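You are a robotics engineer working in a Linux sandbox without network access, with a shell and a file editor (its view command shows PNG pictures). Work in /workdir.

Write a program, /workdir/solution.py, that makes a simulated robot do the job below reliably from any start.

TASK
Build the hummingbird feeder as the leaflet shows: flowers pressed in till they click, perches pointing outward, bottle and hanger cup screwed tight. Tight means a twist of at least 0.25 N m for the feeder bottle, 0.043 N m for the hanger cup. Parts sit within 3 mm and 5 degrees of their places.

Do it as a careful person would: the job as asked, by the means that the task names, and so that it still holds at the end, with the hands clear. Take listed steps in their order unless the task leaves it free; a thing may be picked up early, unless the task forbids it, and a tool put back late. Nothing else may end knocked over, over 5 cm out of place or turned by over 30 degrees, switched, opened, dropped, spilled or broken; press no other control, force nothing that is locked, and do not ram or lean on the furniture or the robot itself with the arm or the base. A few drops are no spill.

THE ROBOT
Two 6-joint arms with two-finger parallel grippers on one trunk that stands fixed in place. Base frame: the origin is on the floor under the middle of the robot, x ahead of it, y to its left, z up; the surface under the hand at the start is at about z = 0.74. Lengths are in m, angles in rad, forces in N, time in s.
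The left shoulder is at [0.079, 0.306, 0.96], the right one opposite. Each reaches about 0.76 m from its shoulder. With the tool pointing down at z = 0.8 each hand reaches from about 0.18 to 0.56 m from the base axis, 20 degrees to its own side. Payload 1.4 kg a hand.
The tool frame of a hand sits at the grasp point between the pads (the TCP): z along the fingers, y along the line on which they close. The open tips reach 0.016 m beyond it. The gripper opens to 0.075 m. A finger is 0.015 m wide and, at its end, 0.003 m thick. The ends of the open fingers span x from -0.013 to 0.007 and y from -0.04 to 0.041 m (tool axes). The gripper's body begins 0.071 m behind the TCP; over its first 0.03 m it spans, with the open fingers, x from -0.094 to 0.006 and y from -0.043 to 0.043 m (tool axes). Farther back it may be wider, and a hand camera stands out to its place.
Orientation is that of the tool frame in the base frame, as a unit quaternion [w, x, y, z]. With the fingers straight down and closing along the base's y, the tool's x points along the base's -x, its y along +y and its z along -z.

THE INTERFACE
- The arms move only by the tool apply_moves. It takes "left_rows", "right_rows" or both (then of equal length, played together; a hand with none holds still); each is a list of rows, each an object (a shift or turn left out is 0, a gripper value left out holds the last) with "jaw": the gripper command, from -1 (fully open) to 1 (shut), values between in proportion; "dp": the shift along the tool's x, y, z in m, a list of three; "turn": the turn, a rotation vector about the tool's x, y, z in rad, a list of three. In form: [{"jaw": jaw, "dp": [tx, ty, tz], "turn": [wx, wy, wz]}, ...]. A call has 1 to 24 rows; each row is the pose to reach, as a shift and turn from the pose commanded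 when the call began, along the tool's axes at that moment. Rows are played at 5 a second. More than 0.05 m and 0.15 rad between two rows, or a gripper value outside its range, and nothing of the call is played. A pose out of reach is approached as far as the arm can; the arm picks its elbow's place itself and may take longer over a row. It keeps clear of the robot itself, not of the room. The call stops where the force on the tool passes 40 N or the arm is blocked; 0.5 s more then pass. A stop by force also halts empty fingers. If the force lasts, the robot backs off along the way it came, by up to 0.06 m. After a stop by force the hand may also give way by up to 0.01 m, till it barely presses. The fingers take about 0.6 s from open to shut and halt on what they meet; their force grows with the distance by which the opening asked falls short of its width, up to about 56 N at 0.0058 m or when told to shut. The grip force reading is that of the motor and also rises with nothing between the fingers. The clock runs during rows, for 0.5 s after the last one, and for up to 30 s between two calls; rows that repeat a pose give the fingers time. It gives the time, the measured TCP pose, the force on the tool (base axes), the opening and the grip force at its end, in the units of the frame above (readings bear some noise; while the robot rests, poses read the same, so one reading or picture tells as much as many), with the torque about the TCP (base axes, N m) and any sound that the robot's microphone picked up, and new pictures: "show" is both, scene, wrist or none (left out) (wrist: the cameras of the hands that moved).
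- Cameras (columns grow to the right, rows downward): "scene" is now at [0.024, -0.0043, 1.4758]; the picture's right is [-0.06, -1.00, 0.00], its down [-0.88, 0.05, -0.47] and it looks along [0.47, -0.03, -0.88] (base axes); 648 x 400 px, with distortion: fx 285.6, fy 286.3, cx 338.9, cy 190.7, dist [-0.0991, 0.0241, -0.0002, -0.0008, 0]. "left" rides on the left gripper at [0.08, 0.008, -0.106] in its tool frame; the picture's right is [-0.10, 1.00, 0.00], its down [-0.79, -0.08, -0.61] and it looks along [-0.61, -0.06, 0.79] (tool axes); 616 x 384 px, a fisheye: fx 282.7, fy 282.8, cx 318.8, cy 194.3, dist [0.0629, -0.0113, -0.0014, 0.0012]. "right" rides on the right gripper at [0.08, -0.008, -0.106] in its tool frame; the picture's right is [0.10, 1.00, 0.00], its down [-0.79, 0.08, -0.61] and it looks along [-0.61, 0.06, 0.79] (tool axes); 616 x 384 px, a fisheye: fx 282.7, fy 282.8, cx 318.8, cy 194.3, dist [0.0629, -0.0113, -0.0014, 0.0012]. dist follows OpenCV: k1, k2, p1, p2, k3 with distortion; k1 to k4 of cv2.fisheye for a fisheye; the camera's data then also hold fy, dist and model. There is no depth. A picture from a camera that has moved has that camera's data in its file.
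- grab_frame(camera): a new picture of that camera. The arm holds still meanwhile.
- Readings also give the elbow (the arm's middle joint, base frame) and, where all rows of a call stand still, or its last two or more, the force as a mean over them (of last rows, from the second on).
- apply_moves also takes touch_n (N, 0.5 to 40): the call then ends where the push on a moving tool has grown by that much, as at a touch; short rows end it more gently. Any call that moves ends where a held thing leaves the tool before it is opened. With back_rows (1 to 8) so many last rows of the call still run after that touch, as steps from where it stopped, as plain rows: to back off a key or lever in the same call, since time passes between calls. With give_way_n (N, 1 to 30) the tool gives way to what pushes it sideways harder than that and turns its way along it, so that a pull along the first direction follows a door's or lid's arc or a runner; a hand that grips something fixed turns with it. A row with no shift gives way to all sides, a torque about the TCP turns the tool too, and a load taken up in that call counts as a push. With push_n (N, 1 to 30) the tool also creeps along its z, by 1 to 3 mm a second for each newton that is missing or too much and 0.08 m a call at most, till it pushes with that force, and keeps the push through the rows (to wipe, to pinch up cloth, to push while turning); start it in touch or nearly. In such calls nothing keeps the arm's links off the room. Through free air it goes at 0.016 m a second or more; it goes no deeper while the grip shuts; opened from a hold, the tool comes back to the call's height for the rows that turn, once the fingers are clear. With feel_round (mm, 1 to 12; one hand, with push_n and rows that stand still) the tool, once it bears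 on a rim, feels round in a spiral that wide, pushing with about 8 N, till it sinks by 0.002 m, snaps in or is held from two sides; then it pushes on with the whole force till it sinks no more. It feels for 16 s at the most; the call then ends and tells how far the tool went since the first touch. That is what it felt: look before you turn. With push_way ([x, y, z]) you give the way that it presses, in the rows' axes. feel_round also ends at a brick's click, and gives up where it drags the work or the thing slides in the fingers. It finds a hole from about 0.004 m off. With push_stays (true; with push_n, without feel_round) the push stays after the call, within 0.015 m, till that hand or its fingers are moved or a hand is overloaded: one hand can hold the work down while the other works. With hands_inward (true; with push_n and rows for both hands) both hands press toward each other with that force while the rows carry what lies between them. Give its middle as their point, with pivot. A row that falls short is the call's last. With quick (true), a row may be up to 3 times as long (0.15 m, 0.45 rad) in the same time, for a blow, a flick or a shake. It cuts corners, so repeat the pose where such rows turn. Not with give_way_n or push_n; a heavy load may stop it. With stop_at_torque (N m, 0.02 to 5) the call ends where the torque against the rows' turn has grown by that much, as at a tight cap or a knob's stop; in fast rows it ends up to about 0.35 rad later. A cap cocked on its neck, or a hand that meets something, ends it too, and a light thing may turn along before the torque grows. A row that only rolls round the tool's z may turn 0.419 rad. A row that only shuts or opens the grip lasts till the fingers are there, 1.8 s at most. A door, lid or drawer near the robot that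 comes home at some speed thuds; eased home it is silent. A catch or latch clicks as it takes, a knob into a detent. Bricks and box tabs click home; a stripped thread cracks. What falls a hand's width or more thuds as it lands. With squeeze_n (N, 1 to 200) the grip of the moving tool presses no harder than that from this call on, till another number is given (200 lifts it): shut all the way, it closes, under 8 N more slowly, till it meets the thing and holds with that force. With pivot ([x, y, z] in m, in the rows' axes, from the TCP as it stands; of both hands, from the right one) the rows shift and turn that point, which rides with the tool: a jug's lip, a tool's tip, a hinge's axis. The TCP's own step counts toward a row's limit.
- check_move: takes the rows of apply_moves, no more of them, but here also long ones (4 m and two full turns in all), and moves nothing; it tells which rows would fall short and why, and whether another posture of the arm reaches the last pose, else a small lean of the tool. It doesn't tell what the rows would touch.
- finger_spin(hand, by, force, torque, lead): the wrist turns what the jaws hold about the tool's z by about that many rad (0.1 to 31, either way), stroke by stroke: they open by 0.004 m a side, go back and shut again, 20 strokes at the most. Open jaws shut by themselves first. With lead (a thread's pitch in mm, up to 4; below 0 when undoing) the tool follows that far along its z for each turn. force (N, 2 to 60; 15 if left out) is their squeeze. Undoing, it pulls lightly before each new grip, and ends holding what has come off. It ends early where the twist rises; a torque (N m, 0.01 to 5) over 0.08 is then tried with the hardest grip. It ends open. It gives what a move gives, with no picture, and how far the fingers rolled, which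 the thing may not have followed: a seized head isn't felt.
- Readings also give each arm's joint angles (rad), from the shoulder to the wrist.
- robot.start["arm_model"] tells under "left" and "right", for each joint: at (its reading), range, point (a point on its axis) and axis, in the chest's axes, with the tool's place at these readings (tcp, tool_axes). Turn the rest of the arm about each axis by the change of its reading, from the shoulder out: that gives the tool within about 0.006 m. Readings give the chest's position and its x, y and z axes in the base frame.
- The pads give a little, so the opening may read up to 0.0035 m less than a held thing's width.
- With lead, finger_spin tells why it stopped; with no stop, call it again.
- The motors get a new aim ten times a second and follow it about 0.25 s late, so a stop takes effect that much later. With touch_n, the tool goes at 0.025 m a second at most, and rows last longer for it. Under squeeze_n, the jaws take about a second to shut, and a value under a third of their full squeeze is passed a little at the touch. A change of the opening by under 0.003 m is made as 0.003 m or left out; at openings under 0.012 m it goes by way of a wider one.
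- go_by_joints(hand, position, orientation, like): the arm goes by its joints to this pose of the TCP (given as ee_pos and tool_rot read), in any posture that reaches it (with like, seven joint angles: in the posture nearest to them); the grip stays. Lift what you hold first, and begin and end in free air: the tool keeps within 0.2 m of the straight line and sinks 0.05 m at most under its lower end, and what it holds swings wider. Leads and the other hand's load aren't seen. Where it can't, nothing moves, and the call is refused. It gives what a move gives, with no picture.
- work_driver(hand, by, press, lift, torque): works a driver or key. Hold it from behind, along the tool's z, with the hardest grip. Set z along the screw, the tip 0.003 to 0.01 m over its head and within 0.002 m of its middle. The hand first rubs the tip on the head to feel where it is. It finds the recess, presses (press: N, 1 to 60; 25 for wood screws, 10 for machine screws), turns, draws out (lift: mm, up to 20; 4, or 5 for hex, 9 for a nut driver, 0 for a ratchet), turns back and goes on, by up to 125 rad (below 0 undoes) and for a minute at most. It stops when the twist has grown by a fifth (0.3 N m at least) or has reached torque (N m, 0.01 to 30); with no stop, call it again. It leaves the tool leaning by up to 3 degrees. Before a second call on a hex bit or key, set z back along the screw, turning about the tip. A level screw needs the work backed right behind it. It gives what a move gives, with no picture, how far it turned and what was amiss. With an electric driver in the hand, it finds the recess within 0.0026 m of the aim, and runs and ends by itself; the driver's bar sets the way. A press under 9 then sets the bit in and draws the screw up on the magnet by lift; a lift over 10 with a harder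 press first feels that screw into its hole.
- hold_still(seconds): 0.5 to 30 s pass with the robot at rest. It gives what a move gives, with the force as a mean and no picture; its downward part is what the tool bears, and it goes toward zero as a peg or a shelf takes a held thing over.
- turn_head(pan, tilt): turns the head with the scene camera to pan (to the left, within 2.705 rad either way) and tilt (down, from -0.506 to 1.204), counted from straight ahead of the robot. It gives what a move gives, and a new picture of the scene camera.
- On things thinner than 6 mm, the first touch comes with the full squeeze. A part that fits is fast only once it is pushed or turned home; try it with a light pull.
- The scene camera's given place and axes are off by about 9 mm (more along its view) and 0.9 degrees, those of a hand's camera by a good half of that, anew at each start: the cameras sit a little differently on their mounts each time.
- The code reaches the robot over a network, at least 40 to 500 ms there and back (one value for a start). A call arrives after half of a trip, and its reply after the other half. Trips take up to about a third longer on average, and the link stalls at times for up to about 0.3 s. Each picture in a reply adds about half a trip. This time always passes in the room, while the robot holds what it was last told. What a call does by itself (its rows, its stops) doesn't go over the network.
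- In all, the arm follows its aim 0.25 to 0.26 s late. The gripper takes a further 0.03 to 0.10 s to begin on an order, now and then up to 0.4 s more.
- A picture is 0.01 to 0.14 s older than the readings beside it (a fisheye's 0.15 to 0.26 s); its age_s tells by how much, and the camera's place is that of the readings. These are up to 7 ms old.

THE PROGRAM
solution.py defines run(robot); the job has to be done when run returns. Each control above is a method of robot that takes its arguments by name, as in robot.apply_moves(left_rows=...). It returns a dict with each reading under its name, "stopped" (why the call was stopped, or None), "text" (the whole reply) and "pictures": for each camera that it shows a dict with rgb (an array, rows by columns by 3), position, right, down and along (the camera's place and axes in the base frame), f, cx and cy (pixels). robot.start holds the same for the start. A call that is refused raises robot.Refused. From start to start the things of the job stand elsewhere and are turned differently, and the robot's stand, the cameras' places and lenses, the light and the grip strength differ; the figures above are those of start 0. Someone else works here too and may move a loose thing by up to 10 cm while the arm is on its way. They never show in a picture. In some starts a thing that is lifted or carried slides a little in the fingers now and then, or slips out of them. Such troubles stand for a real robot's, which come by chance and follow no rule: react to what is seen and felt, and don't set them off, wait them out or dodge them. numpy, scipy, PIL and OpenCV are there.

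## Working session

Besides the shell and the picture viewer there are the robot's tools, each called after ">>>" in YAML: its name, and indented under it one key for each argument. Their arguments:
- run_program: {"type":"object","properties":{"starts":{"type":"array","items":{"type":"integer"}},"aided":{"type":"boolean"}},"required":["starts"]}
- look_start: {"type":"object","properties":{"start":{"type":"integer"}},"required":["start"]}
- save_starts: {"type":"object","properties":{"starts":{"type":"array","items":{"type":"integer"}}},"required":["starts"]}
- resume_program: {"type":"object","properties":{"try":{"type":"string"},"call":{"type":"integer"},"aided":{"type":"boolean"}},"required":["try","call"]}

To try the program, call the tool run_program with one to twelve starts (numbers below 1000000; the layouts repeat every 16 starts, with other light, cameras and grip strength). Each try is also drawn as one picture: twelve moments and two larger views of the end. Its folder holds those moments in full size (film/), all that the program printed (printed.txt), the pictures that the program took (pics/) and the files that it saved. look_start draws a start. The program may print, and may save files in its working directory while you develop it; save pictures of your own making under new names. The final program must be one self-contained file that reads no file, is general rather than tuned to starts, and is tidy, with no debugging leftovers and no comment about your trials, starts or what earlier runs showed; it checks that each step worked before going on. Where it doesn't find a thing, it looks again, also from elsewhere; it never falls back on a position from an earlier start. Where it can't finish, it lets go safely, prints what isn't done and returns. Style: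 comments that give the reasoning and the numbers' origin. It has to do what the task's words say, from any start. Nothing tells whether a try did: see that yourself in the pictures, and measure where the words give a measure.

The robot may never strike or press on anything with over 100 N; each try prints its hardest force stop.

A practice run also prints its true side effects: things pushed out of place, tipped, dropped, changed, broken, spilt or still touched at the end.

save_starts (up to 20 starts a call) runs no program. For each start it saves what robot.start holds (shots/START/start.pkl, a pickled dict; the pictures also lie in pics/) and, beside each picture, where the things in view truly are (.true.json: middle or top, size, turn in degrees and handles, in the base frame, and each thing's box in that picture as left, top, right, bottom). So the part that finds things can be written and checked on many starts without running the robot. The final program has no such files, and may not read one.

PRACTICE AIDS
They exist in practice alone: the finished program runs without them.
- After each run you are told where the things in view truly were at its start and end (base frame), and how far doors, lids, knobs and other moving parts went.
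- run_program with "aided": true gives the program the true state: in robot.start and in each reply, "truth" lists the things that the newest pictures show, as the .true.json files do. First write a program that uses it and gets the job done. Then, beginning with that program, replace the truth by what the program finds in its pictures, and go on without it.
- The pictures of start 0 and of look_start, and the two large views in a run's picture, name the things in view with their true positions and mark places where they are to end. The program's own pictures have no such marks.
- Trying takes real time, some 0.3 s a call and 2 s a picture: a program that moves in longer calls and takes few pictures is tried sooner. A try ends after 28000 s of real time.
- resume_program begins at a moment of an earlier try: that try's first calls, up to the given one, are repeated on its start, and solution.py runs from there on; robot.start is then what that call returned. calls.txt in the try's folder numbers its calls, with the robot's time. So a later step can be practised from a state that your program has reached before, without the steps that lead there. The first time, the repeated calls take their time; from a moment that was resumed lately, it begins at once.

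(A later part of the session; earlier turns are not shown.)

```bash
cd /workdir/dev; cat src/80_plans.py src/85_handling.py
```

```text
# ---------------------------------------------------------------- choosing grips

BACK = 0.035  # the fingers come to a grip, and leave it, straight along themselves from this far
LIFT = 0.03
LEAST = 1.2 * MM  # the tightest clearance that is planned for fingers
# In a tight spot grips are varied: less deep, nearer to an edge of the pads, leaning between their 15 degree steps.
TWEAKS = combos(shift(z=[0, -2 * MM]), shift([0, -4 * MM, 4 * MM]), turn(Y, np.array([0, 5, -5]) * DEG))
# What is tried in turn, with the clearance asked; at the last a finger may brush a neighbour.
TIERS = ((TWEAKS[:1], 3 * MM), (TWEAKS, LEAST), (TWEAKS, -2.5 * MM))
HANDOVER = 2.5  # its cost, against those of tight or awkward grips
# The giver's hand poses that are tried for a hand-over: in front of the robot, a little above the table.
MEETINGS = combos(shift([0.33, 0.41]), shift(y=[-0.1, 0, 0.1]), shift(z=TABLE + np.array([0.09, 0.15])), all_turns(70, 10))


Pick = namedtuple("Pick", "cost thing arm index grip width opening")


def awkwardness(postures, clearance, least=LEAST):
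    """A cost for tight spots and for postures near the arm's limits; infinite where it does not go at all."""
    free = leeway(postures).min(-1)
    return np.where((free > 0.06) & (clearance > least), 2 * ramp(free, 0.35, 0.06) + np.maximum(6 - clearance / MM, 0) ** 2 / 8, np.inf)


def along(poses, distances):
    return poses[..., None, :, :] @ shift(z=-np.asarray(distances))


def lift_off(thing):
    """Up, and near the robot also forward, because its deck overhangs the table."""
    return shift(0.025 * ramp(thing.middle()[0] - DECK[0], 0.09, 0.04), 0, LIFT)


class Planner(Finder):
    """Which hand takes a part, and how, so that it can be mounted; by way of the other hand if need be."""

    def hand_clearance(self, arm, postures, openings, without):
        """The least clearance over each row of postures (n, m, 6), with each row's opening."""
        least = np.full(len(postures), -1.0)
        for opening in np.unique(openings):
            rows = np.flatnonzero((openings == opening) & (leeway(postures).min(-1) > 0.06))
            for some in np.array_split(rows, len(rows) // 100 + 1):
                centres, radii = arm_spheres(arm.joints.frames(postures[some]), opening)
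                least[some] = np.minimum(self.clearance(centres, radii, without, 6 * MM), from_refusal(arm, postures[some], opening)).min(-1)
        return least

    def picks(self, arm, thing, tweaks, least):
        """All ways to take a thing where it lies: the best variant of each grip, wide open or barely."""
        grips = thing.kind.grips
        index = np.flatnonzero(leeway(arm.solve(thing.pose() @ grips.poses)) > -0.1)
        varied, widths = combos(grips.poses[index], tweaks), np.repeat(grips.widths[index], len(tweaks))
        poses = thing.pose() @ varied
        postures = arm.solve(np.concatenate([along(poses, [0, 0.012, BACK]), (lift_off(thing) @ poses)[:, None]], 1))
        openings = np.minimum(widths + [[16 * MM], [9 * MM]], FULL_OPENING)
        costs = np.array([awkwardness(postures, self.hand_clearance(arm, postures, some, [thing]), least) for some in openings])
        for row, k in zip(*np.nonzero(np.isfinite(costs))):
            gap = grips.gap(thing.shape, along(varied[k], [0, 0.01, 0.02]), openings[row, k]).min()
            costs[row, k] += 0.6 * row + ramp(gap, 4 * MM, 0) + 1.5 * (1 + poses[k, 2, 2]) if gap > 0 else np.inf
        costs = costs.reshape(2, len(index), len(tweaks)) + 0.15 * np.linalg.norm(to_twist(tweaks) / spread(MM, 0.05), axis=1)
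        if thing.kind.screwed:
            costs[:, grips.mounts[index], 1:] = np.inf
        extra, out = grips.costs + thing.trouble(arm), []
        for n in np.flatnonzero(np.isfinite(costs).any((0, 2))):
            row, tweak = np.unravel_index(costs[:, n].argmin(), (2, len(tweaks)))
            k = n * len(tweaks) + tweak
            out.append(Pick(costs[row, n, tweak] + extra[index[n]], thing, arm, index[n], varied[k], widths[k], openings[row, k]))
        return out

    def all_picks(self, things):
        """The picks of the first tier that has any that have not failed yet, cheapest first."""
        for tier in TIERS:
            picks = sorted((pick for thing in things for arm in self.arms for pick in self.picks(arm, thing, *tier)), key=lambda pick: pick.cost)
            if any(pick.thing.trouble(pick.arm)[pick.index] < 4 for pick in picks):
                break
        return picks

    def puts(self, arm, thing, grips, widths, seats):
        """For each grip: what it costs to mount the thing with it, and the best of the seats (basin's frame)."""
        poses = (self.basin.pose() @ seats)[None] @ grips[:, None]
        flat = poses.reshape(-1, 4, 4)
        postures = arm.solve(np.concatenate([along(flat, [0, 0.015, BACK]), (shift(z=LIFT) @ flat)[:, None]], 1))
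        openings = np.repeat(widths, len(seats)) + 7 * MM
        costs = awkwardness(postures, self.hand_clearance(arm, postures, openings, [thing])) + 5 * (1 + flat[:, 2, 2])
        # A camera that is nearly level with the part sees neither the seat nor, behind the collar, the part.
        costs += 8 * ramp(unit((flat @ arm.camera.value)[:, :3, 3] - flat[:, :3, 3])[:, 2], 0.5, 0.1)
        costs = costs.reshape(len(grips), len(seats))
        if thing.kind.screwed:  # the seats run counterclockwise; the hand needs room to turn the other way
            blocked = np.isinf(costs)
            costs += 0.5 * blocked.sum(1, keepdims=True) + 2 * sum(np.roll(blocked, k, 1).astype(int) for k in (1, 2, 3))
        return costs.min(1), seats[costs.argmin(1)]

    def meetings(self, giver):
        postures = giver.solve(MEETINGS)
        good = leeway(postures) > 0.2
        centres, radii = arm_spheres(giver.joints.frames(postures[good]), 0.04)
        good[good] = np.minimum(self.clearance(centres, radii), from_refusal(giver, postures[good], 0.04)) > 0.9 * ROOM
        return MEETINGS[good], postures[good]

    def meeting(self, giver, thing, grip, other_grip, choices):
        """The cost of a hand-over between two grips, and the giver's posture for it."""
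        taker, (poses, postures) = self.other(giver), choices
        parts = poses @ inverse(grip)
        takes = taker.solve(along(parts @ other_grip, [0, BACK]))
        backs = giver.solve(poses @ shift(z=-BACK))
        # Low, and not over the basin, in case the part should drop.
        costs = (awkwardness(np.concatenate([takes, postures[:, None], backs[:, None]], 1), ROOM) + (parts[:, 2, 3] - TABLE) / 0.12
                 + ramp(np.linalg.norm(parts[:, :2, 3] - self.basin.pose()[:2, 3], axis=1), 0.14, 0.08)
                 + 2 * ramp(parts[:, 0, 3] - self.edge, 0.08, 0))
        for k in np.argsort(costs)[:12]:
            if np.isinf(costs[k]):
                break
            centres, radii = arm_spheres(taker.joints.frames(takes[k]), FULL_OPENING)
            own_centres, own_radii = arm_spheres(giver.joints.frames(postures[k]), 0.04)
            links = len(LINK_SPHERES)
            apart = min(gaps(centres[:, -links:], radii[-links:], own_centres, own_radii).min(),
                        gaps(centres, radii, own_centres[-links:], own_radii[-links:]).min())
            points = apply(parts[k], thing.shape.skin(8 * MM)[0])
            if min(apart, self.clearance(centres, radii, [thing]).min(), self.clearance(points, 0.005, [thing]),
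                   from_refusal(taker, takes[k], FULL_OPENING).min()) > 0.9 * ROOM:
                return costs[k], postures[k]
        return np.inf, None

    @staticmethod
    def share(grip, width, other_grips, other_widths):
        """The gap between two hands on one part, as the second comes open and the first leaves open."""
        out = []
        for other, other_width in zip(inverse(grip) @ other_grips, other_widths):
            least = -1.0
            if other[2, 2] < 0.55:  # nearer to parallel than this, the grippers' bodies always meet
                least = 1.0
                for first, second, pose in ((width, other_width + 11 * MM, other), (other_width, width + 8 * MM, inverse(other))):
                    still, moving = hand_spheres(first), hand_spheres(second)
                    if least > 0:
                        least = min(least, gaps(apply(along(pose, [0, 0.01, 0.022]), moving[:, :3]), moving[:, 3], still[:, :3], still[:, 3]).min())
            out.append(least)
        return np.array(out)

    def onward(self, giver, thing, grip, width, goals, depth):
        """The cheapest way on from a grip by hand-overs: its cost, the taker's grip and the giver's posture.

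        goals: for each arm, what it costs to mount the thing with each grip.
        """
        taker, grips = self.other(giver), thing.kind.grips
        costs = goals[taker].copy() if depth == 1 else grips.costs.copy()
        usable = np.flatnonzero(np.isfinite(costs))
        between = self.share(grip, width, grips.poses[usable], grips.widths[usable])
        costs[usable] += np.where(between > 1.5 * MM, 3 * ramp(between, 7 * MM, 1.5 * MM), np.inf)
        best = np.inf, None, None
        for k in np.argsort(costs)[:8 if depth == 1 else 25]:
            if costs[k] + HANDOVER * depth >= best[0]:
                break
            cost, posture = self.meeting(giver, thing, grip, grips.poses[k], self.choices[giver])
            if depth > 1 and np.isfinite(cost):
                cost += self.onward(taker, thing, grips.poses[k], grips.widths[k], goals, depth - 1)[0]
            best = min(best, (costs[k] + cost + HANDOVER, k, posture), key=lambda way: way[0])
        return best

    def goals(self, thing, seats):
        """What it costs each arm to mount a thing with each of its grips."""
        grips, costs = thing.kind.grips, {}
        self.choices = {arm: self.meetings(arm) for arm in self.arms}
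        for arm in self.arms:
            costs[arm] = np.full(len(grips.poses), np.inf)
            costs[arm][grips.mounts] = self.puts(arm, thing, grips.poses[grips.mounts], grips.widths[grips.mounts], seats)[0]
        self.mounter = min(self.arms, key=lambda arm: costs[arm].min())
        return costs

    def plan(self, things, goals):
        """The pick that leads to mounting one of the things most easily.

        Failing that, any pick: the part is then laid down again, nearer to the hand that can mount it.
        """
        floor, picks = min(costs.min() for costs in goals.values()), self.all_picks(things)
        if np.isinf(floor) or not picks:
            return None
        least, best = min(((pick.cost + goals[pick.arm][pick.index], pick) for pick in picks), key=lambda way: way[0])
        for depth, count in ((1, 60), (2, 6)):
            fitting = [pick for pick in picks if np.isfinite(goals[self.other(pick.arm) if depth == 1 else pick.arm]).any()]
            for pick in fitting[:count] if depth == 1 or np.isinf(least) else ():
                if pick.cost + HANDOVER * depth + floor + 1 < least:
                    cost = pick.cost + self.onward(pick.arm, pick.thing, pick.grip, pick.width, goals, depth)[0]
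                    least, best = min((least, best), (cost, pick), key=lambda way: way[0])
        return best
# ---------------------------------------------------------------- taking, handing over, inserting

FOR_GRIP = spread((1.2 * MM, 0.8 * MM, 1.2 * MM), 0.04)  # allowed misses, along and about the tool's axes
FOR_FIT = spread((0.6 * MM, 0.6 * MM, 1.5 * MM), (0.02, 0.02, 0.012))  # and a part's, over its hole
COAXING = 4  # N: enough for a chamfer to take hold, too little to tilt a part in the fingers


class Hole:
    """Where a hole's mouth truly is, from where it is seen, as weighted guesses.

    One camera is least sure of the depth along its line of sight.  So the height at which a part
    meets the rim also tells to which side the hole lies.
    """
    CATCH = 1.5 * MM  # the chamfers draw a part in from this far

    def __init__(self, chance, sight):
        self.places = chance.standard_t(5, (600, 3)) * [1.1 * MM, 1.1 * MM, 0.7 * MM] + chance.normal(0, 2 * MM, (600, 1)) * sight
        self.odds, self.guess = np.ones(len(self.places)), np.zeros(2)

    def missed(self, touch):
        flat = self.places[:, :2]
        self.odds *= 0.15 + ramp(np.linalg.norm(flat - touch[:2], axis=1), 0.6 * self.CATCH, 1.4 * self.CATCH)
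        self.odds *= 0.3 + np.exp(-((self.places[:, 2] - touch[2]) / (1.7 * MM)) ** 2)
        self.guess = flat[((np.linalg.norm(flat[:, None] - flat, axis=2) < self.CATCH) @ self.odds).argmax()]


class Handling(Planner):
    def sight(self, arm, *things):
        """A new view from the arm where it stands, which has to show these things."""
        view = arm.view()
        for thing in things:
            if not self.observe(view, thing):
                raise Failed(f"the {arm.side} camera does not find the {thing.kind.name}")

    def reach_for(self, arm, thing, grip, opening):
        """Bring the open fingers round a thing, looking at it on the way."""
        planned = thing.pose() @ grip
        arm.set_jaw(opening)
        before, there = arm.solve(along(planned, [BACK, -0.003]))
        self.go(arm, before, [there])
        for back in (0.018, 0):
            self.sight(arm, thing)
            target = thing.pose() @ grip
            leave = 1 if thing.parent is None and thing.kind is not BOTTLE else 2  # loose parts lie in tight spots
            if np.linalg.norm(target[:3, 3] - planned[:3, 3]) > leave * 6 * MM or angle_between(target, planned) > leave * 0.12:
                raise Changed(f"the {thing.kind.name} is not where it was")
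            arm.glide(target @ shift(z=-back))
            arm.settle(np.eye(4), target @ shift(z=-back), FOR_GRIP, 2 if back else 5)
        if np.linalg.norm(arm.pose()[:3, 3] - target[:3, 3]) > 4 * MM:
            raise Failed(f"the {arm.side} hand does not get to the {thing.kind.name}")

    def move_clear(self, arm, ways):
        """The first that the arm can do of these moves (back along the fingers, upward)."""
        for back, up in ways:
            pose = shift(z=up) @ arm.pose() @ shift(z=-back)
            if leeway(arm.line_to(pose, 4)).min() > 0:
                return arm.glide(pose, 0.005)

    def back_off(self, arm):
        self.move_clear(arm, ((BACK, 0), (BACK / 2, LIFT / 2), (0, LIFT), (BACK / 3, 0)))

    def close_on(self, arm, thing, width):
        arm.relax()
        arm.set_jaw(0, squeeze_n=thing.kind.squeeze)
        arm.span = width
        if not arm.gripping() or arm.width > 1.1 * width + 1.5 * MM:  # over its corners a part is up to a tenth wider
            raise Failed(f"the {arm.side} fingers have not closed on the {thing.kind.name}")

    def hold(self, arm, thing, grip):
        thing.put(arm.hand, thing.pose(), spread((1 * MM, 2 * MM, 1 * MM), 0.08), SLACK_HELD)
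        arm.held, arm.grip = thing, grip

    def open_up(self, arm):
        """Open a little; first the springs are unwound, or the hand would jump."""
        arm.relax()
        arm.set_jaw(max(arm.span, arm.width) + 8 * MM)
        arm.held = None

    def grasp(self, pick):
        """Close a hand on a thing.  A pick that fails is remembered, so that others are tried first."""
        try:
            self.make_room(pick.arm, pick.thing.middle())
            self.reach_for(pick.arm, pick.thing, pick.grip, pick.opening)
            self.close_on(pick.arm, pick.thing, pick.width)
        except Failed as mishap:
            if not isinstance(mishap, Changed):
                pick.thing.failed.append(pick)
            raise

    def take(self, pick):
        self.grasp(pick)
        self.hold(pick.arm, pick.thing, pick.index)
        pick.arm.glide(lift_off(pick.thing) @ pick.arm.pose(), 0.005)
        self.observe(pick.arm.view(), pick.thing)

    def hand_over(self, giver, k, posture):
        thing, taker = giver.held, self.other(giver)
        grips = thing.kind.grips
        self.park(taker)
        self.go(giver, posture)
        self.observe(giver.view(), thing)
        self.reach_for(taker, thing, grips.poses[k], grips.widths[k] + 11 * MM)
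        self.close_on(taker, thing, grips.widths[k])
        self.hold(taker, thing, k)
        self.open_up(giver)
        self.back_off(giver)
        self.observe(taker.view(), thing)

    def bring(self, thing, seats):
        """Hand a held part over until a hand can mount it; gives that arm and the seat."""
        goals = self.goals(thing, seats)
        for _ in range(4):
            arm = self.left if self.left.held is thing else self.right
            grip, cost, seat = inverse(thing.value), np.inf, None
            if thing.kind.grips.mounts[arm.grip]:
                (cost,), (seat,) = self.puts(arm, thing, grip[None], np.array([arm.span]), seats)
            for depth in (1, 2):
                other_cost, k, posture = self.onward(arm, thing, grip, arm.span, goals, depth)
                if np.isfinite(min(cost, other_cost)):
                    break
            else:
                break
            if cost < other_cost + 1:
                return arm, seat
            self.hand_over(arm, k, posture)
        raise Failed(f"no hand can mount the {thing.kind.name} as it is held")

    def lay_down(self, arm):
        """Put the held part on a free spot of the table, as low-lying as the grip allows."""
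        thing = arm.held
        spots = combos(shift(self.edge + np.array([0.08, 0.14, 0.2])), shift(y=np.arange(-0.42, 0.43, 0.06)))
        spots = spots[self.clearance(spots[:, None, :3, 3] + [0, 0, TABLE + 0.02], thing.shape.radius, table=False) > 0.9 * ROOM]
        turns = combos(turn(Z, circle(8)), turn(Y, np.array([0, -30, 30, -60]) * DEG), turn(X, np.array([0, -30, 30]) * DEG), DOWN, thing.value)
        points = apply(turns, thing.shape.skin(8 * MM)[0])
        middles, heights = points.mean(1), points[..., 2].min(1)
        parts = combos(spots, shift(-middles[:, 0], -middles[:, 1], TABLE + 2 * MM - heights) @ turns)
        hands = parts @ inverse(thing.value)
        postures = arm.solve(np.concatenate([along(hands, [0, BACK]), (shift(z=LIFT) @ hands)[:, None]], 1))
        costs = (awkwardness(postures, ROOM) + np.tile(middles[:, 2] - heights, len(spots)) / 0.004 + hands[:, 2, 2]
                 + np.linalg.norm(hands[:, :3, 3] - [0.36, -0.2 * self.mounter.sign, TABLE], axis=1) / 0.1
                 + self.chance.uniform(0, 0.5, len(hands)))
        self.park(self.other(arm))
        clear = (k for k in np.argsort(costs)[:min(600, np.isfinite(costs).sum())]
                 if self.hand_clearance(arm, postures[k][None], np.array([arm.span + 8 * MM]), [thing])[0] > 3 * MM)
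        for k in islice(clear, 12):
            corners = self.route(arm, postures[k, 2])
            if corners:
                arm.travel(corners)
                arm.glide(hands[k], 0.005)
                self.open_up(arm)
                thing.lose()  # it may tumble
                return self.back_off(arm)
        raise Failed(f"there is no room to lay the {thing.kind.name} down")

    def watch(self, arms, thing):
        """Views of a part and the basin from these arms; gives those of the two that were seen.

        Only the first arm, which is near, is trusted to find a small part afresh.
        """
        views = [(arm.view(), MOVED if arm is arms[0] or thing.kind is BOTTLE else 0) for arm in arms]
        return {one for view, reach in views for one, far in ((self.basin, MOVED), (thing, reach)) if self.observe(view, one, far)}

    def spot(self, arm, point, ways):
        """Post the other arm's camera across these lines of sight, where it can, and add its own to them.

        Gives the arms that see.
        """
        other = self.other(arm)
        try:
            self.post(other, point, ways, 0.2, without=self.family(self.basin))
        except Blocked:
            return [arm]
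        ways.append(unit(point - other.camera.pose()[:3, 3]))
        return [arm, other]

    def over(self, thing, seat):
        """Where a part is, in the frame of a seat on the basin."""
        return (inverse(self.basin.pose() @ seat) @ thing.pose())[:3, 3]

    def plunge(self, arm, step, seat):
        """Down through the mouth; where the part stops, a light push lets its chamfer centre it."""
        thing = arm.held
        for height in np.arange(step.mouth - 0.007, step.inside - 0.008, -0.006):
            arm.glide(self.basin.pose() @ seat @ shift(z=height) @ inverse(thing.value), 0.003)
            if self.over(thing, seat)[2] > max(height + 0.002, step.inside):
                arm.press(thing.middle(), -COAXING * Z)
            if not step.inside < self.over(thing, seat)[2] < height + 0.002:
                return

    def insert(self, arm, step, seat):
        """Get the held part into the mouth of its seat on the basin, trying round the place that the pictures show."""
        thing, planned = arm.held, self.basin.pose()
        mouth = planned @ seat @ shift(z=step.mouth)

        def look(watchers):
            seen = self.watch(watchers, thing)
            if not arm.gripping():
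                raise Failed(f"the {thing.kind.name} has slipped out of the fingers")
            if np.linalg.norm(self.basin.pose()[:3, 3] - planned[:3, 3]) > 0.02 or angle_between(self.basin.pose(), planned) > 0.25:
                raise Changed("the basin is not where it was")
            return seen

        self.make_room(arm, self.basin.middle())
        above, pressed = arm.solve(mouth @ shift(z=[0.018, -0.015 - step.mouth]) @ inverse(thing.value))
        self.go(arm, above, [pressed])
        watchers, ways = [arm], [unit(mouth[:3, 3] - arm.camera.pose()[:3, 3])]
        seen = look(watchers)
        # The bottle and the cup hide their ends from their own hand's camera, and the cover may hide the basin.
        for count in range(3):
            if self.basin not in seen or (thing.kind.screwed and count < 2):
                watchers = self.spot(arm, mouth[:3, 3] + 0.01 * Z, ways)
                seen |= look(watchers)
        if self.basin not in seen:
            raise Failed("neither camera finds the basin")
        hole = Hole(self.chance, ways[0] @ mouth[:3, :3] * (len(watchers) == 1))
        for attempt in range(14):
            if attempt % 5 == 4:
                watchers = self.spot(arm, mouth[:3, 3] + 0.01 * Z, ways)
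            aimed = seat @ shift(*hole.guess)
            arm.glide(self.basin.pose() @ aimed @ shift(z=step.mouth + 0.005) @ inverse(thing.value), 0.005)
            look(watchers)
            arm.settle(thing.value, self.basin.pose() @ aimed @ shift(z=step.mouth + 0.003), FOR_FIT, 3)
            self.plunge(arm, step, aimed)
            look(watchers)
            place, down = self.over(thing, seat), arm.pose()
            if "snap" in arm.heard or (place[2] < step.inside and np.hypot(*place[:2]) < 5 * MM):
                return
            hole.missed(place - step.mouth * Z)
            arm.glide(shift(z=step.mouth + 0.007 - place[2]) @ down, 0.005)
            if thing.kind.screwed and arm.load() > thing.kind.weight + 0.6 * BASIN.weight:  # the thread had caught after all
                return arm.glide(down, 0.003)
        raise Failed(f"the {thing.kind.name} does not go into its seat")
```

```bash
cd /workdir/dev; cat src/90_job.py; cat /workdir/tmp/b2.py; cat ed.py; cat /workdir/tmp/r1.py
```

```text
# ---------------------------------------------------------------- the job

# One part to mount.  seats: its poses on the basin that are all the same place.  mouth: the height over the seat at
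# which the two first meet.  inside: a height that it only gets to in its hole.  play: how freely it then sits.
# pushes (N): they rise till it clicks, if it is to click.
Step = namedtuple("Step", "name kind seats mouth inside play pushes clicks thread", defaults=((), False, None))
# turns, pitch: from where it catches to its seat.  grip: the hand's height over the table.  facet: the turn between
# equal grips.  twist (N m): what is asked, and twice the reading's noise.  pushes, squeeze (N): for tightening.
Thread = namedtuple("Thread", "turns pitch grip facet twist pushes squeeze")

SNUG = spread(0.25 * MM, 0.015)
COVER_STEPS = [Step("cover", COVER, shift(z=0.026) @ turn(Z, THIRDS), 0.0126, 0.0035,
                    spread((0.6 * MM, 0.6 * MM, 0.2 * MM), (0.003, 0.003, 0.015)), [6])]
FLOWER_STEPS = [Step(f"flower {k + 1}", FLOWER, turn(Z, angle) @ shift(TUBE_CIRCLE * MM, 0, 0.0195) @ turn(Z, circle(12)),
                     0.0127, 0.007, SNUG, [8, 13, 18, 23, 28, 35], True) for k, angle in enumerate(THIRDS)]
PERCH_STEPS = [Step(f"perch {k + 1}", PERCH, seat[None], 0.018, 0.009, SNUG, [8, 14]) for k, seat in enumerate(PERCH_SEATS)]
BOTTLE_STEPS = [Step("bottle", BOTTLE, shift(z=0.0228) @ turn(Z, circle(12)), 0.0158, 0.0133, spread(0.3 * MM, 0.005),
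                     thread=Thread(2.5, 4.3 * MM, 0.135, 45 * DEG, 0.25 + 0.07, [18, 21, 24, 27], 200))]
CUP_STEPS = [Step("hanger cup", CUP, shift(z=0.1588) @ turn(Z, circle(12)), 0.011, 0.008, SNUG,
                  thread=Thread(3, 1.5 * MM, 0.19, 5 * DEG, 0.043 + 0.07, [7, 9, 11], 20))]
# In the leaflet's order, each with how near to a shoulder the basin should stand, and whether it needs room round it.
STAGES = [(COVER_STEPS, 0.48, False), (FLOWER_STEPS, 0.41, True), (PERCH_STEPS, 0.39, True), (BOTTLE_STEPS, 0.41, True), (CUP_STEPS, 0.41, True)]
STEPS = [step for steps, _, _ in STAGES for step in steps]


class Job(Screwing):
    def __init__(self, robot):
        super().__init__(robot)
        self.done, self.doubted = {}, set()

    def loose(self, kind):
        return [thing for thing in self.things if thing.kind is kind and thing not in self.done.values()]

    def off_seat(self, thing, step):
        """How a part lies from the nearest of a step's seats: how far aside, how much higher, how much turned."""
        pose = inverse(self.basin.pose()) @ thing.pose()
        miss = inverse(step.seats[angle_between(step.seats, pose).argmin()]) @ pose
        any_turn = len(step.seats) > 3
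        return np.linalg.norm(miss[:2, 3]), miss[2, 3], np.arccos(min(miss[2, 2], 1)) if any_turn else angle_between(miss, np.eye(4))

    def in_mouth(self, thing, step):
        aside, height, angle = self.off_seat(thing, step)
        return thing.known and thing.kind is step.kind and aside < 3.5 * MM and height < step.inside and angle < 12 * DEG

    def in_place(self, thing, step):
        aside, height, angle = self.off_seat(thing, step)
        return np.hypot(aside, height) < 3 * MM and angle < 5 * DEG

    def anchor(self):
        """Mounted parts sit at their seats, but for their play: a cover that has shifted must not mislead."""
        for step in STEPS:
            thing = self.done.get(step.name)
            if thing:
                seat = step.seats[angle_between(step.seats, thing.value).argmin()]
                if len(step.seats) > 3:
                    seat = seat @ turn(Z, heading(inverse(seat) @ thing.value))
                thing.put(self.basin, self.basin.pose() @ seat, step.play, SLACK_MOUNTED)
        self.basin.loosen(spread(1 * MM, (0.002, 0.002, 0.02)))

    def leave_on_basin(self, arm, thing):
        """From now on a mishap must not lift the part: the basin would come along."""
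        thing.put(self.basin, thing.pose(), spread(1.5 * MM, 0.04), SLACK_MOUNTED)
        arm.held = None

    def recover(self):
        """After a mishap: empty hands, clear of everything, and lost parts marked as such."""
        for arm in self.arms:
            if arm.held and not arm.gripping():
                arm.held.lose()
                arm.held = None
            elif arm.held and any(self.in_mouth(arm.held, step) for step in STEPS):
                self.leave_on_basin(arm, arm.held)
        for arm in sorted(self.arms, key=lambda arm: arm.held is not None):
            if arm.held:
                if self.room(arm, arm.q[None])[0] < 0.5 * ROOM:
                    self.move_clear(arm, ((0, LIFT), (BACK / 2, LIFT / 2), (0, LIFT / 3)))
                self.lay_down(arm)
            else:
                if arm.jaw == 0:
                    self.open_up(arm)
                if self.room(arm, arm.q[None])[0] < 0.5 * ROOM:
                    self.back_off(arm)

    def fetch(self, steps):
        """Get a part for one of these steps into a hand; gives that arm."""
        things = self.loose(steps[0].kind)
        goals = self.goals(things[0], np.concatenate([step.seats for step in steps]))
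        for attempt in range(5):
            pick = self.plan([thing for thing in things if thing.known], goals)
            if pick is None:
                break
            try:
                self.take(pick)
                return pick.arm
            except (Changed, Blocked):
                self.recover()
            except Failed:
                if pick.thing.parent is None:
                    pick.thing.lose()
                raise
        raise Failed(f"there is no way to take and mount a {steps[0].kind.name}")

    def set_in(self, steps):
        """Get the fingers on a part that is in the mouth of a seat; gives the arm, the part and the step."""
        self.left.heard = self.right.heard = ""
        for thing, step in ((thing, step) for step in steps for thing in self.loose(step.kind)):
            if self.in_mouth(thing, step):  # left there by a mishap
                for pick in self.all_picks([thing]):
                    if thing.kind.grips.mounts[pick.index]:
                        self.grasp(pick)
                        return pick.arm, thing, step
                raise Failed(f"no hand gets at the {thing.kind.name} in its seat")
        thing, seats = self.fetch(steps).held, np.concatenate([step.seats for step in steps])
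        for attempt in range(4):
            arm, seat = self.bring(thing, seats)
            step = min(steps, key=lambda step: np.linalg.norm(step.seats[0, :3, 3] - seat[:3, 3]))
            self.anchor()
            try:
                self.insert(arm, step, seat)
                thing.turned = 0.0
                return arm, thing, step
            except Changed:
                pass
            except Blocked:
                self.park(self.other(arm))
                if attempt and len(seats) > 1:
                    seats = seats[(seats != seat).any((1, 2))]
        raise Failed(f"the {thing.kind.name} cannot be brought to its seat")

    def press_home(self, arm, thing, step):
        """Tells whether the part has clicked."""
        arm.glide(shift(z=-max(self.off_seat(thing, step)[1], 0)) @ arm.pose(), 0.003)
        for push in step.pushes:
            if "snap" in arm.heard:
                break
            if push > thing.kind.squeeze:  # the pads hold about as much as they squeeze
                arm.set_jaw(0, squeeze_n=50)
            arm.press(thing.middle(), -push * Z)
        return "snap" in arm.heard

    def behold(self, thing, watchers):
        """Look at a part on the basin, from other sides if need be; tells whether it was seen."""
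        ways = []
        while self.watch(watchers, thing) != {self.basin, thing}:
            if len(ways) == 3:
                return False
            watchers = [self.nearer(thing.middle())]
            self.post(watchers[0], thing.middle(), ways, without=[thing])
            ways.append(unit(thing.middle() - watchers[0].camera.pose()[:3, 3]))
        return True

    def mount(self, steps):
        arm, thing, step = self.set_in(steps)
        self.leave_on_basin(arm, thing)
        # The aims lead far ahead of a pushing hand, and the robot would refuse those that come near its other arm.
        self.park(self.other(arm))
        fast = self.screw(arm, thing, step) if step.thread else self.press_home(arm, thing, step)
        self.open_up(arm)
        self.back_off(arm)
        seen = self.behold(thing, [arm])
        if not fast:  # a click, or the twist at the thread's end, tells more than any picture
            if not seen:
                thing.lose()
            if not seen or not self.in_place(thing, step):
                raise Failed(f"the {thing.kind.name} is not on its seat")
            if step.clicks and step.name not in self.doubted:
                self.doubted.add(step.name)
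                raise Failed(f"the {thing.kind.name} has not clicked")
        self.done[step.name] = thing

    def work_through(self, steps, reach, apron):
        """These steps, in any order among themselves."""
        mishaps, ready = 0, False
        while True:
            left = [step for step in steps if step.name not in self.done]
            if not left:
                return
            try:
                if not ready:
                    self.recover()
                    self.search([thing for thing in self.things if mishaps == 0 and not self.done or thing.kind.colour != BOARD])
                    self.bring_near(reach, apron)
                    ready = True
                self.mount(left)
                mishaps, self.shunned = 0, ()
            except Failed as mishap:
                print(f"Trying again: {mishap}.")
                mishaps, ready = mishaps + 1, False
                if mishaps == 12:
                    raise
                if mishaps % 3 == 0:
                    self.shunned += (self.basin.pose(),)

    def check_perches(self):
        """They alone sit loosely, so they may have come out since."""
        self.anchor()
        for step in PERCH_STEPS:
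            thing = self.done[step.name]
            if not self.behold(thing, []):
                thing.lose()
            if not thing.known or not self.in_place(thing, step):
                del self.done[step.name]

    def build(self):
        self.calibrate()
        for stage in STAGES:
            self.work_through(*stage)
        self.check_perches()
        self.work_through(*STAGES[2])

    def stand_clear(self):
        for _ in range(3):
            try:
                self.recover()
                return self.park(*self.arms)
            except Failed as mishap:
                print(f"Trying again: {mishap}.")


def run(robot):
    job = Job(robot)
    try:
        job.build()
    except Failed as mishap:
        print(f"Giving up: {mishap}.")
    job.stand_clear()
    undone = [step.name for step in STEPS if step.name not in job.done]
    print("Not done: " + ", ".join(undone) + "." if undone else "The feeder is built.")
from b1 import *
import re
def board_map(job,view,kind,thr=0.12):
    cell=3*MM
    xs, ys = np.arange(job.edge - 0.1, job.edge+0.4, cell), np.arange(-0.68, 0.5, cell)
    plane=TABLE+0.008
    like=ndimage.gaussian_filter(likeness(BOARD, view.from_above(xs, ys, plane), view.cast),1.2)
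    free=(xs[:, None] < np.interp(ys, WALL_YS, job.wall) - 0.008)*1.
    for thing in job.things:
        if thing.known:
            covered = stamp(view.onto_plane(apply(thing.pose(), thing.shape.skin(3 * MM)[0]), plane), xs, ys)
            free = free * (1 - cv2.dilate(covered, np.ones((3, 3), np.uint8)))
    slope=np.array(np.gradient(like));slope=slope*free/np.maximum(np.hypot(*slope),thr)
    half=kind.shape.vertices.max(0)[:2]
    steps=np.arange(-45,46)*cell;grid=np.stack(np.broadcast_arrays(steps[:,None],steps,0),-1)
    best=-1
    for t in turn(Z,circle(45,np.pi)):
        inside=ramp((abs(grid@t[:3,:2])-half).max(-1),cell,-cell)
        k=np.array(np.gradient(inside))
        best=np.maximum(best,sum(cv2.filter2D(a,-1,b,borderType=0) for a,b in zip(slope,k))/np.hypot(*k).sum())
    i,j=np.nonzero((best==ndimage.maximum_filter(best,25))&(best>0.1))
    o=np.argsort(-best[i,j])[:5]
    return np.c_[xs[i],ys[j],best[i,j]][o],like
for s in range(64,76):
    run=f'/workdir/runs/046_start{s}';job=first(run,1)
    cks=sorted(glob.glob(run+'/ck/*.pkl'),key=lambda p:int(os.path.basename(p)[:-4]))
    n=int(re.search(r'\[(\d+)\] IDENT',open(run+'/log.txt').read()).group(1))
    # first checkpoint with things known
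    for c in cks:
        job=restore(c,Job)
        if sum(t.known for t in job.things)>=11: break
    ps_=sorted(glob.glob(run+'/pics/*_scene.png'))
    P_=pic(ps_[3]);v=View(P_,job.head,colour_cast(P_['rgb']))
    tr=json.load(open(f'/workdir/shots/{s%16}/pics/000_scene.true.json'))['things']
    print(s,os.path.basename(c),os.path.basename(ps_[3]),[(t['name'][:6],t['centre'][:2]) for t in tr if 'rack' in t['name']])
    bs=job.things[-3:];kn=[b.known for b in bs];pos=[b.pose()[:2,3] for b in bs]
    for b in bs: b.known=False
    for b,p,k in zip(bs,pos,kn):
        t0=time.time();r,like=board_map(job,v,b.kind)
        print('   ',b.kind.name[:6],p.round(2) if k else None,' '.join('(%.2f %.2f %.2f)'%tuple(x) for x in r),'%.1fs'%(time.time()-t0))
def sub(p,a,b):
    p=p if '/' in p else '/workdir/dev/'+p if p.endswith('.py') else __import__('glob').glob(f'/workdir/dev/src/{p}*')[0]
    s=open(p).read();assert s.count(a)==1,(p,s.count(a),a);open(p,'w').write(s.replace(a,b))
def between(p,a,b,new):
    p=p if '/' in p else __import__('glob').glob(f'/workdir/dev/src/{p}*')[0]
    s=open(p).read();i=s.index(a);j=s.index(b,i+1) if b else len(s);open(p,'w').write(s[:i]+new+s[j:])
import sys; sys.path.insert(0,'/workdir/dev')
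from t7 import *
def parts(j,arm,q):
    c,r=j.spheres(arm,q[None]);oc,orr=j.spheres(j.other(arm),j.other(arm).q)
    return np.array([j.clearance(c,r)[0],gaps(c[0],r,oc,orr).min(),from_refusal(arm,q[None],arm.width)[0]])*1e3
for x,side in (('65:1969','left'),('65:2414','left'),('69:828','right'),('70:985','right'),('72:855','left'),('73:741','right'),('73:826','right'),('72:971','left')):
    s,n=x.split(':');j=restore(f'/workdir/runs/046_start{s}/ck/{n}.pkl',Job);arm=getattr(j,side)
    arm.allowed=lambda c:True
    goal=arm.solve((shift(0.24, -0.47 * arm.sign, 0.96) @ turn(Z, -0.5 * arm.sign) @ DOWN)[None])[0]
    t=time.time();r=j.route(arm,goal)
    print(x,side,'route',None if r is None else len(r),'%.1fs'%(time.time()-t),'q',arm.q.round(2),'tcp',arm.pose()[:3,3].round(2),'z',arm.pose()[:3,2].round(2),'room',parts(j,arm,arm.q),'goal',parts(j,arm,goal))
    for m in (shift(z=.04),shift(-.03,0,.08)):
        q=arm.solve((m@arm.pose())[None])[0];print('    up',leeway(q).round(2),parts(j,arm,q) if leeway(q)>-1 else '')
    q=arm.solve((arm.pose()@shift(z=-.045))[None])[0];print('    back',leeway(q).round(2),parts(j,arm,q) if leeway(q)>-1 else '')
```

```bash
cd /workdir/dev; cat src/30_vision.py | sed -n 1,277p
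```

```text
# ---------------------------------------------------------------- pictures

WOOD = np.array([0.31, 0.43])  # the table's log(R/G) and log(G/B); a camera's cast is counted from it
GRAZING = 0.39  # seen more flatly than this (a sine), the bottle's tinted wall mirrors the room and is not red


def chroma(image):
    logs = np.log(np.maximum(image, 0) + 4)  # the 4 keeps the grain of dark pixels from looking coloured
    return logs[..., 0] - logs[..., 1], logs[..., 1] - logs[..., 2]


def colour_cast(rgb):
    a, b = chroma(rgb.astype(np.float32))
    wood = (a > 0.2) & (a < 0.5) & (b > 0.3) & (b < 0.65)
    if wood.sum() < 2000:
        return np.zeros(2)
    return np.array([np.median(a[wood]), np.median(b[wood])]) - WOOD


def likeness(colour, image, cast):
    """How far (0 to 1) each pixel has that colour.  Ratios of channels, so shade does not matter.

    Typical (a, b): red (1.4, 0.1), yellow (0.2, 1.5), green (-0.5, 0.5), copper (0.7, 0.85), the clear
    basin (0.18, 0.05), boards (0.2, 0.33).  The ramps run between these and the table's.
    """
    a, b = chroma(image)
    a, b = a - cast[0], b - cast[1]
    if colour == RED:
        return ramp(a - b, 0.25, 0.7)
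    if colour == YELLOW:
        return ramp(b - a, 0.35, 0.9) * ramp(a, -0.2, -0.05)
    if colour == GREEN:
        return ramp(a, 0.1, -0.3) * ramp(b, 0.08, 0.22)
    if colour == COPPER:
        return ramp(a + b, 0.85, 1.35) * ramp(abs(a - b), 0.75, 0.45)
    if colour == CLEAR:
        return ramp(b, 0.36, 0.16) * ramp(a, 0.02, 0.1) * ramp(a - b, 0.7, 0.35)
    if colour == BOARD:
        # Light thrown back by red things shifts a by more than a board does, so only steps in this tell.
        wooden = ramp(a, 0.02, 0.1) * ramp(a, 0.7, 0.55) * ramp(b, 0.12, 0.22) * ramp(b, 0.9, 0.7)
        return wooden * np.clip((WOOD[0] - a) / 0.13, -1.5, 1.5)
    return ramp(image.max(-1), 130, 50) * (0.5 + 0.5 * ramp(b, 0.4, 0.2))  # the fingers: darker and greyer than shade


def cast_rays(triangles, rays):
    """For unit rays from the origin: distance to the nearest front-facing triangle, and its index."""
    a, b, c = np.moveaxis(triangles, 1, 0)
    single = rays.astype(np.float32)
    inside = True
    for u, v in ((a, b), (b, c), (c, a)):
        inside = inside & (single @ np.cross(u, v).T.astype(np.float32) <= 0)
    ray, face = np.nonzero(inside)
    normal = np.cross(b - a, c - a)[face]
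    depth = (normal * a[face]).sum(1) / ((normal * rays[ray]).sum(1) - 1e-20)
    order = np.argsort(-depth)
    order = order[depth[order] > 0]
    distance, index = np.full(len(rays), 9.0), np.full(len(rays), -1)
    distance[ray[order]], index[ray[order]] = depth[order], face[order]
    return distance, index


class View:
    """One picture, with its lens and the pose that its camera is believed to have had."""

    def __init__(self, picture, camera, cast):
        self.image = cv2.GaussianBlur(picture["rgb"].astype(np.float32), (0, 0), 0.6)
        self.camera, self.cast, self.pose = camera, cast, camera.pose()
        self.focal = np.array([picture["f"], picture["fy"]])
        self.middle = np.array([picture["cx"], picture["cy"]])
        self.dist, self.fisheye = np.asarray(picture["dist"], float), picture["model"] == "fisheye"

    def project(self, points):
        """Pixels of points given in the camera's frame, by OpenCV's two lens models."""
        x, y, z = np.moveaxis(points, -1, 0)
        k = self.dist
        if self.fisheye:
            r = np.hypot(x, y) + 1e-12
            angle = np.arctan2(r, z)
            gain = angle * np.polyval([k[3], k[2], k[1], k[0], 1], angle ** 2) / r
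            return np.stack([x * gain, y * gain], -1) * self.focal + self.middle
        x, y = x / z, y / z
        r2 = x * x + y * y
        gain = np.polyval([k[4], k[1], k[0], 1], r2)
        return np.stack([x * gain + 2 * k[2] * x * y + k[3] * (r2 + 2 * x * x),
                         y * gain + k[2] * (r2 + 2 * y * y) + 2 * k[3] * x * y], -1) * self.focal + self.middle

    def shows(self, points):
        """Whether points in the camera's frame are in the picture; a fisheye is black beyond 1 rad."""
        pixels = self.project(points)
        return ((unit(points)[..., 2] > 0.54) & (pixels > 4).all(-1)
                & (pixels < np.array(self.image.shape[1::-1]) - 5).all(-1))

    def sample(self, pixels):
        pixels = pixels.astype(np.float32)
        return cv2.remap(self.image, pixels[..., 0], pixels[..., 1], cv2.INTER_CUBIC)

    def from_above(self, xs, ys, z):
        """The picture as it falls on a level plane (rows along x), black where it does not reach."""
        grid = np.stack(np.broadcast_arrays(xs[:, None], ys[None], z), -1)
        points = apply(inverse(self.pose), grid)
        return self.sample(self.project(points)) * self.shows(points)[..., None]

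    def onto_plane(self, points, z):
        """Where the camera sees these points against a level plane (x and y)."""
        eye = self.pose[:3, 3]
        return eye[:2] + (points[..., :2] - eye[:2]) * (z - eye[2]) / np.minimum(points[..., 2:] - eye[2], -0.01)

    def outline(self, shape, pose, bodies):
        """Visible points, 3 px apart, on a shape's silhouette and creases.  bodies: all that may hide them.

        Gives the points in the camera's frame, the way across the edge from its nearer to its farther side,
        and the colours on these two sides.
        """
        to_camera = inverse(self.pose)

        def seen(body, body_pose):
            local = to_camera @ body_pose
            vertices = apply(local, body.vertices)
            square = -((body.normals @ local[:3, :3].T) * unit(vertices[body.faces].mean(1))).sum(1)
            return vertices, square > GRAZING * body.glossy

        def cone(body, body_pose):
            centre = apply(to_camera @ body_pose, body.centre)[0]
            ratio = body.radius / np.linalg.norm(centre)
            return unit(centre), np.arcsin(ratio) if ratio < 1 else np.pi

        vertices, front = seen(shape, pose)
        sides = front[shape.sides]
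        edge = np.flatnonzero((sides[:, 0] != sides[:, 1]) | (shape.sharp & sides.all(1)))
        a, b = vertices[shape.edges[edge, 0]], vertices[shape.edges[edge, 1]]
        length = np.linalg.norm(unit(a) - unit(b), axis=1) * self.focal[0] + 1e-9
        ends = np.cumsum(length)
        step = np.clip(ends[-1] / 150, 1.5, 3.0)
        along = np.arange(step / 2, ends[-1], step)
        k = np.searchsorted(ends, along)
        points = b[k] + (a[k] - b[k]) * ((ends[k] - along) / length[k])[:, None]
        inside = self.shows(points)
        # Where it is seen nearly end on, it is too uncertain where a tinted wall begins to mirror.
        inside &= ~shape.glossy[shape.sides[edge[k], 0]] | (abs((unit(b[k] - a[k]) * unit(points)).sum(1)) < 0.8)
        points, k = points[inside], k[inside]
        across = unit(np.cross(b[k] - a[k], points))

        axis, spread = cone(shape, pose)
        triangles, colours = [], []
        for body, body_pose in bodies:
            other_axis, other_spread = cone(body, body_pose)
            if np.arccos(np.clip(axis @ other_axis, -1, 1)) < spread + other_spread:
                vertices, front = seen(body, body_pose)
                triangles.append(vertices[body.faces[front]])
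                colours.append(body.colours[front])
        triangles, colours = np.vstack(triangles), np.concatenate(colours + [[NOTHING]])
        (d0, f0), (d1, f1) = (cast_rays(triangles, unit(unit(points) + side * 0.7 / self.focal[0] * across))
                              for side in (-1, 1))
        flip = d1 < d0
        near, far = colours[np.where(flip, f1, f0)], colours[np.where(flip, f0, f1)]
        # Just inside a rounded silhouette the surface is already several mm nearer than the edge.
        depth = np.linalg.norm(points, axis=1)
        keep = ((np.maximum(d0, d1) > depth - 2 * MM) & (np.minimum(d0, d1) > depth - 12 * MM)
                & np.isin(near, shape.colours) & (near != NOTHING)
                & ((abs(d0 - d1) > 2 * MM) | shape.sharp[edge[k]] | (near != far)))
        return points[keep], np.where(flip[:, None], -across, across)[keep], near[keep], far[keep]

    def find_edges(self, pixels, normals, near, far, reach):
        """How far along its normal each edge point's match lies in the picture, and a weight for it.

        A match is a peak of the colour gradient where the shape's colour ends; shadows do not pass that.
        """
        offsets = np.arange(-reach - 2, reach + 2.01, 0.5)
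        strip = self.sample(pixels[:, None] + normals[:, None] * offsets[:, None])
        slope = np.linalg.norm(strip[:, 2:] - strip[:, :-2], axis=2)
        before, here, after = slope[:, 2:-4], slope[:, 3:-3], slope[:, 4:-2]
        offsets = offsets[4:-4]
        own = np.zeros(strip.shape[:2])
        for colour in np.unique(near):
            own[near == colour] = likeness(colour, strip[near == colour], self.cast)
        inner, outer = own[:, :-8], own[:, 8:]
        gate = ramp(np.where((near == far)[:, None], np.maximum(inner, outer), inner - outer), 0, 0.5)
        gate = gate * ramp(here, 2, 7) * (here >= before) * (here > after)
        best = (gate * np.minimum(here, 40) ** 0.5 * np.exp(-(offsets / reach) ** 2)).argmax(1)
        pick = np.arange(len(best)), best
        bend = np.minimum(before[pick] - 2 * here[pick] + after[pick], -1e-6)
        return offsets[best] + np.clip(0.25 * (before[pick] - after[pick]) / bend, -0.3, 0.3), gate[pick]

    def measure(self, shape, pose, bodies, reach):
        """Normal equations (6 x 6, 6) for the motion that lays the shape on its edges in the picture,
        and the counts of outline points (found, expected)."""
        points, across, near, far = self.outline(shape, pose, bodies)
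        crease = near == far
        if crease.all():
            return np.zeros((6, 6)), np.zeros(6), np.zeros(2)
        pixels = self.project(points)
        slopes = np.stack([self.project(points + 1e-6 * axis) - pixels for axis in np.eye(3)], -1) / 1e-6
        tangent = unit((slopes @ np.cross(across, points)[..., None])[..., 0])
        normals = np.c_[tangent[:, 1], -tangent[:, 0]]
        pull = (normals[:, None] @ slopes)[:, 0]
        outward = np.sign((pull * across).sum(1))[:, None]
        offset, weight = self.find_edges(pixels, normals * outward, near, far, reach)
        # Creases are faint and close together, so they only count once the silhouette is in place.
        share = np.where(crease, 0.4 * (reach <= 3), 1.0)
        count = np.array([(share * (weight > 0.3) * ramp(abs(offset), 1.6, 0.6)).sum(), share.sum()])
        weight = weight * share / (1 + (offset / (0.4 * reach)) ** 2) ** 2
        # Neighbours share their errors (blur, glints, the shape's own): only so many count as independent.
        weight *= min(1.0, (15 if shape.glossy.any() else 40) / share.sum()) / (0.2 * reach) ** 2
        pull = pull * outward @ self.pose[:3, :3].T
        rows = np.c_[pull, np.cross(apply(self.pose, points), pull)]
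        return rows.T @ (rows * weight[:, None]), rows.T @ (weight * offset), count


def match_poses(views, points, colours, turns, around, reach, heights, count, hide):
    """Poses of a body on the table that best explain the colour patches near a place, best first.

    Each turn's silhouette is drawn on a level plane and slid over the picture of that plane, by FFT.
    hide: points of other known things, whose patches are blanked.
    """
    centre = (points.min(0) + points.max(0)) / 2
    radius = np.linalg.norm(points - centre, axis=1).max()
    cell = match_cell(radius)
    size = fft.next_fast_len(int(2 * (1.15 * radius + reach) / cell) + 4, True)
    steps = (np.arange(size) - size // 2) * cell
    plane = TABLE + min(radius / 2, 0.02)
    # A band-pass makes the score rest on outlines, so that it bears gaps and touching neighbours.
    wave = np.hypot(*np.meshgrid(fft.fftfreq(size), fft.rfftfreq(size), indexing="ij")) * 2 * np.pi
    band = (np.exp(-(0.5 * wave) ** 2) * (1 - 0.9 * np.exp(-(3 * wave) ** 2))).astype(np.float32)
    patches = []
    for view in views:
        patch = view.from_above(around[0] + steps, around[1] + steps, plane)
        free = 1 - stamp(view.onto_plane(hide, plane), around[0] + steps, around[1] + steps)
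        patches.append({c: fft.rfft2((likeness(c, patch, view.cast) * free).astype(np.float32))
                        for c in np.unique(colours)})
    found = []
    slide = fft.fftfreq(size) * size * cell
    too_far = np.hypot(slide[:, None], slide) > reach
    for some in np.array_split(turns, len(turns) * max(len(points), size * size) // 400000 + 1):
        cloud = apply(some, points - centre)
        middle = np.c_[np.tile(around[:2], (len(some), 1)), TABLE - cloud[..., 2].min(1)]
        cloud += middle[:, None]
        total = np.zeros((len(heights), len(some), size, size), np.float32)
        for view, patch in zip(views, patches):
            order = np.argsort(cloud[..., 2], axis=1) if len(patch) > 1 else np.arange(len(points))[None]
            cells = np.round((view.onto_plane(cloud, plane) - around[:2]) / cell).astype(int) + size // 2
            cells = np.take_along_axis(np.clip(cells, 0, size - 1), order[..., None], 1)
            drawn = np.zeros((len(some), size, size), np.uint8)
            drawn[np.arange(len(some))[:, None], cells[..., 0], cells[..., 1]] = colours[order]
            spectra = {c: fft.rfft2((drawn == c).astype(np.float32)) for c in patch}
            score = fft.irfft2(sum(spectra[c].conj() * band * patch[c] for c in patch), (size, size))
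            score /= np.sqrt(sum(abs(s) ** 2 * band for s in spectra.values()).sum((1, 2)))[:, None, None]
            spot = np.r_[around[:2], plane]
            for k, height in enumerate(heights):
                parallax = (view.onto_plane(spot + height * Z, plane) - spot[:2]) / cell
                total[k] += np.roll(score, -np.round(parallax).astype(int), (1, 2))
        total[:, :, too_far] = -np.inf
        flat = np.moveaxis(total, 0, 1).reshape(len(some), -1)
        k, i, j = np.unravel_index(flat.argmax(1), (len(heights), size, size))
        poses = frame(place=middle + np.c_[slide[i], slide[j], np.take(heights, k)]) @ some @ shift(*-centre)
        found += zip(flat.max(1), poses)
    best = []
    for _, pose in sorted(found, key=lambda entry: -entry[0]):
        if all(angle_between(pose, other) > 0.4 for other in best):
            best.append(pose)
        if len(best) == count:
            break
    return best


def match_cell(radius):
    return float(np.clip(round(radius / 14, 4), 1.5 * MM, 4 * MM))


def stamp(points, xs, ys):
    """A map over xs, ys that is 1 in and next to the cells that hold the points."""
    cells = np.round((points - [xs[0], ys[0]]) / (xs[1] - xs[0])).astype(int)
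    cells = cells[(cells >= 0).all(1) & (cells < [len(xs), len(ys)]).all(1)]
    out = np.zeros((len(xs), len(ys)), np.uint8)
    out[cells[:, 0], cells[:, 1]] = 1
    return cv2.dilate(out, np.ones((3, 3), np.uint8))
```

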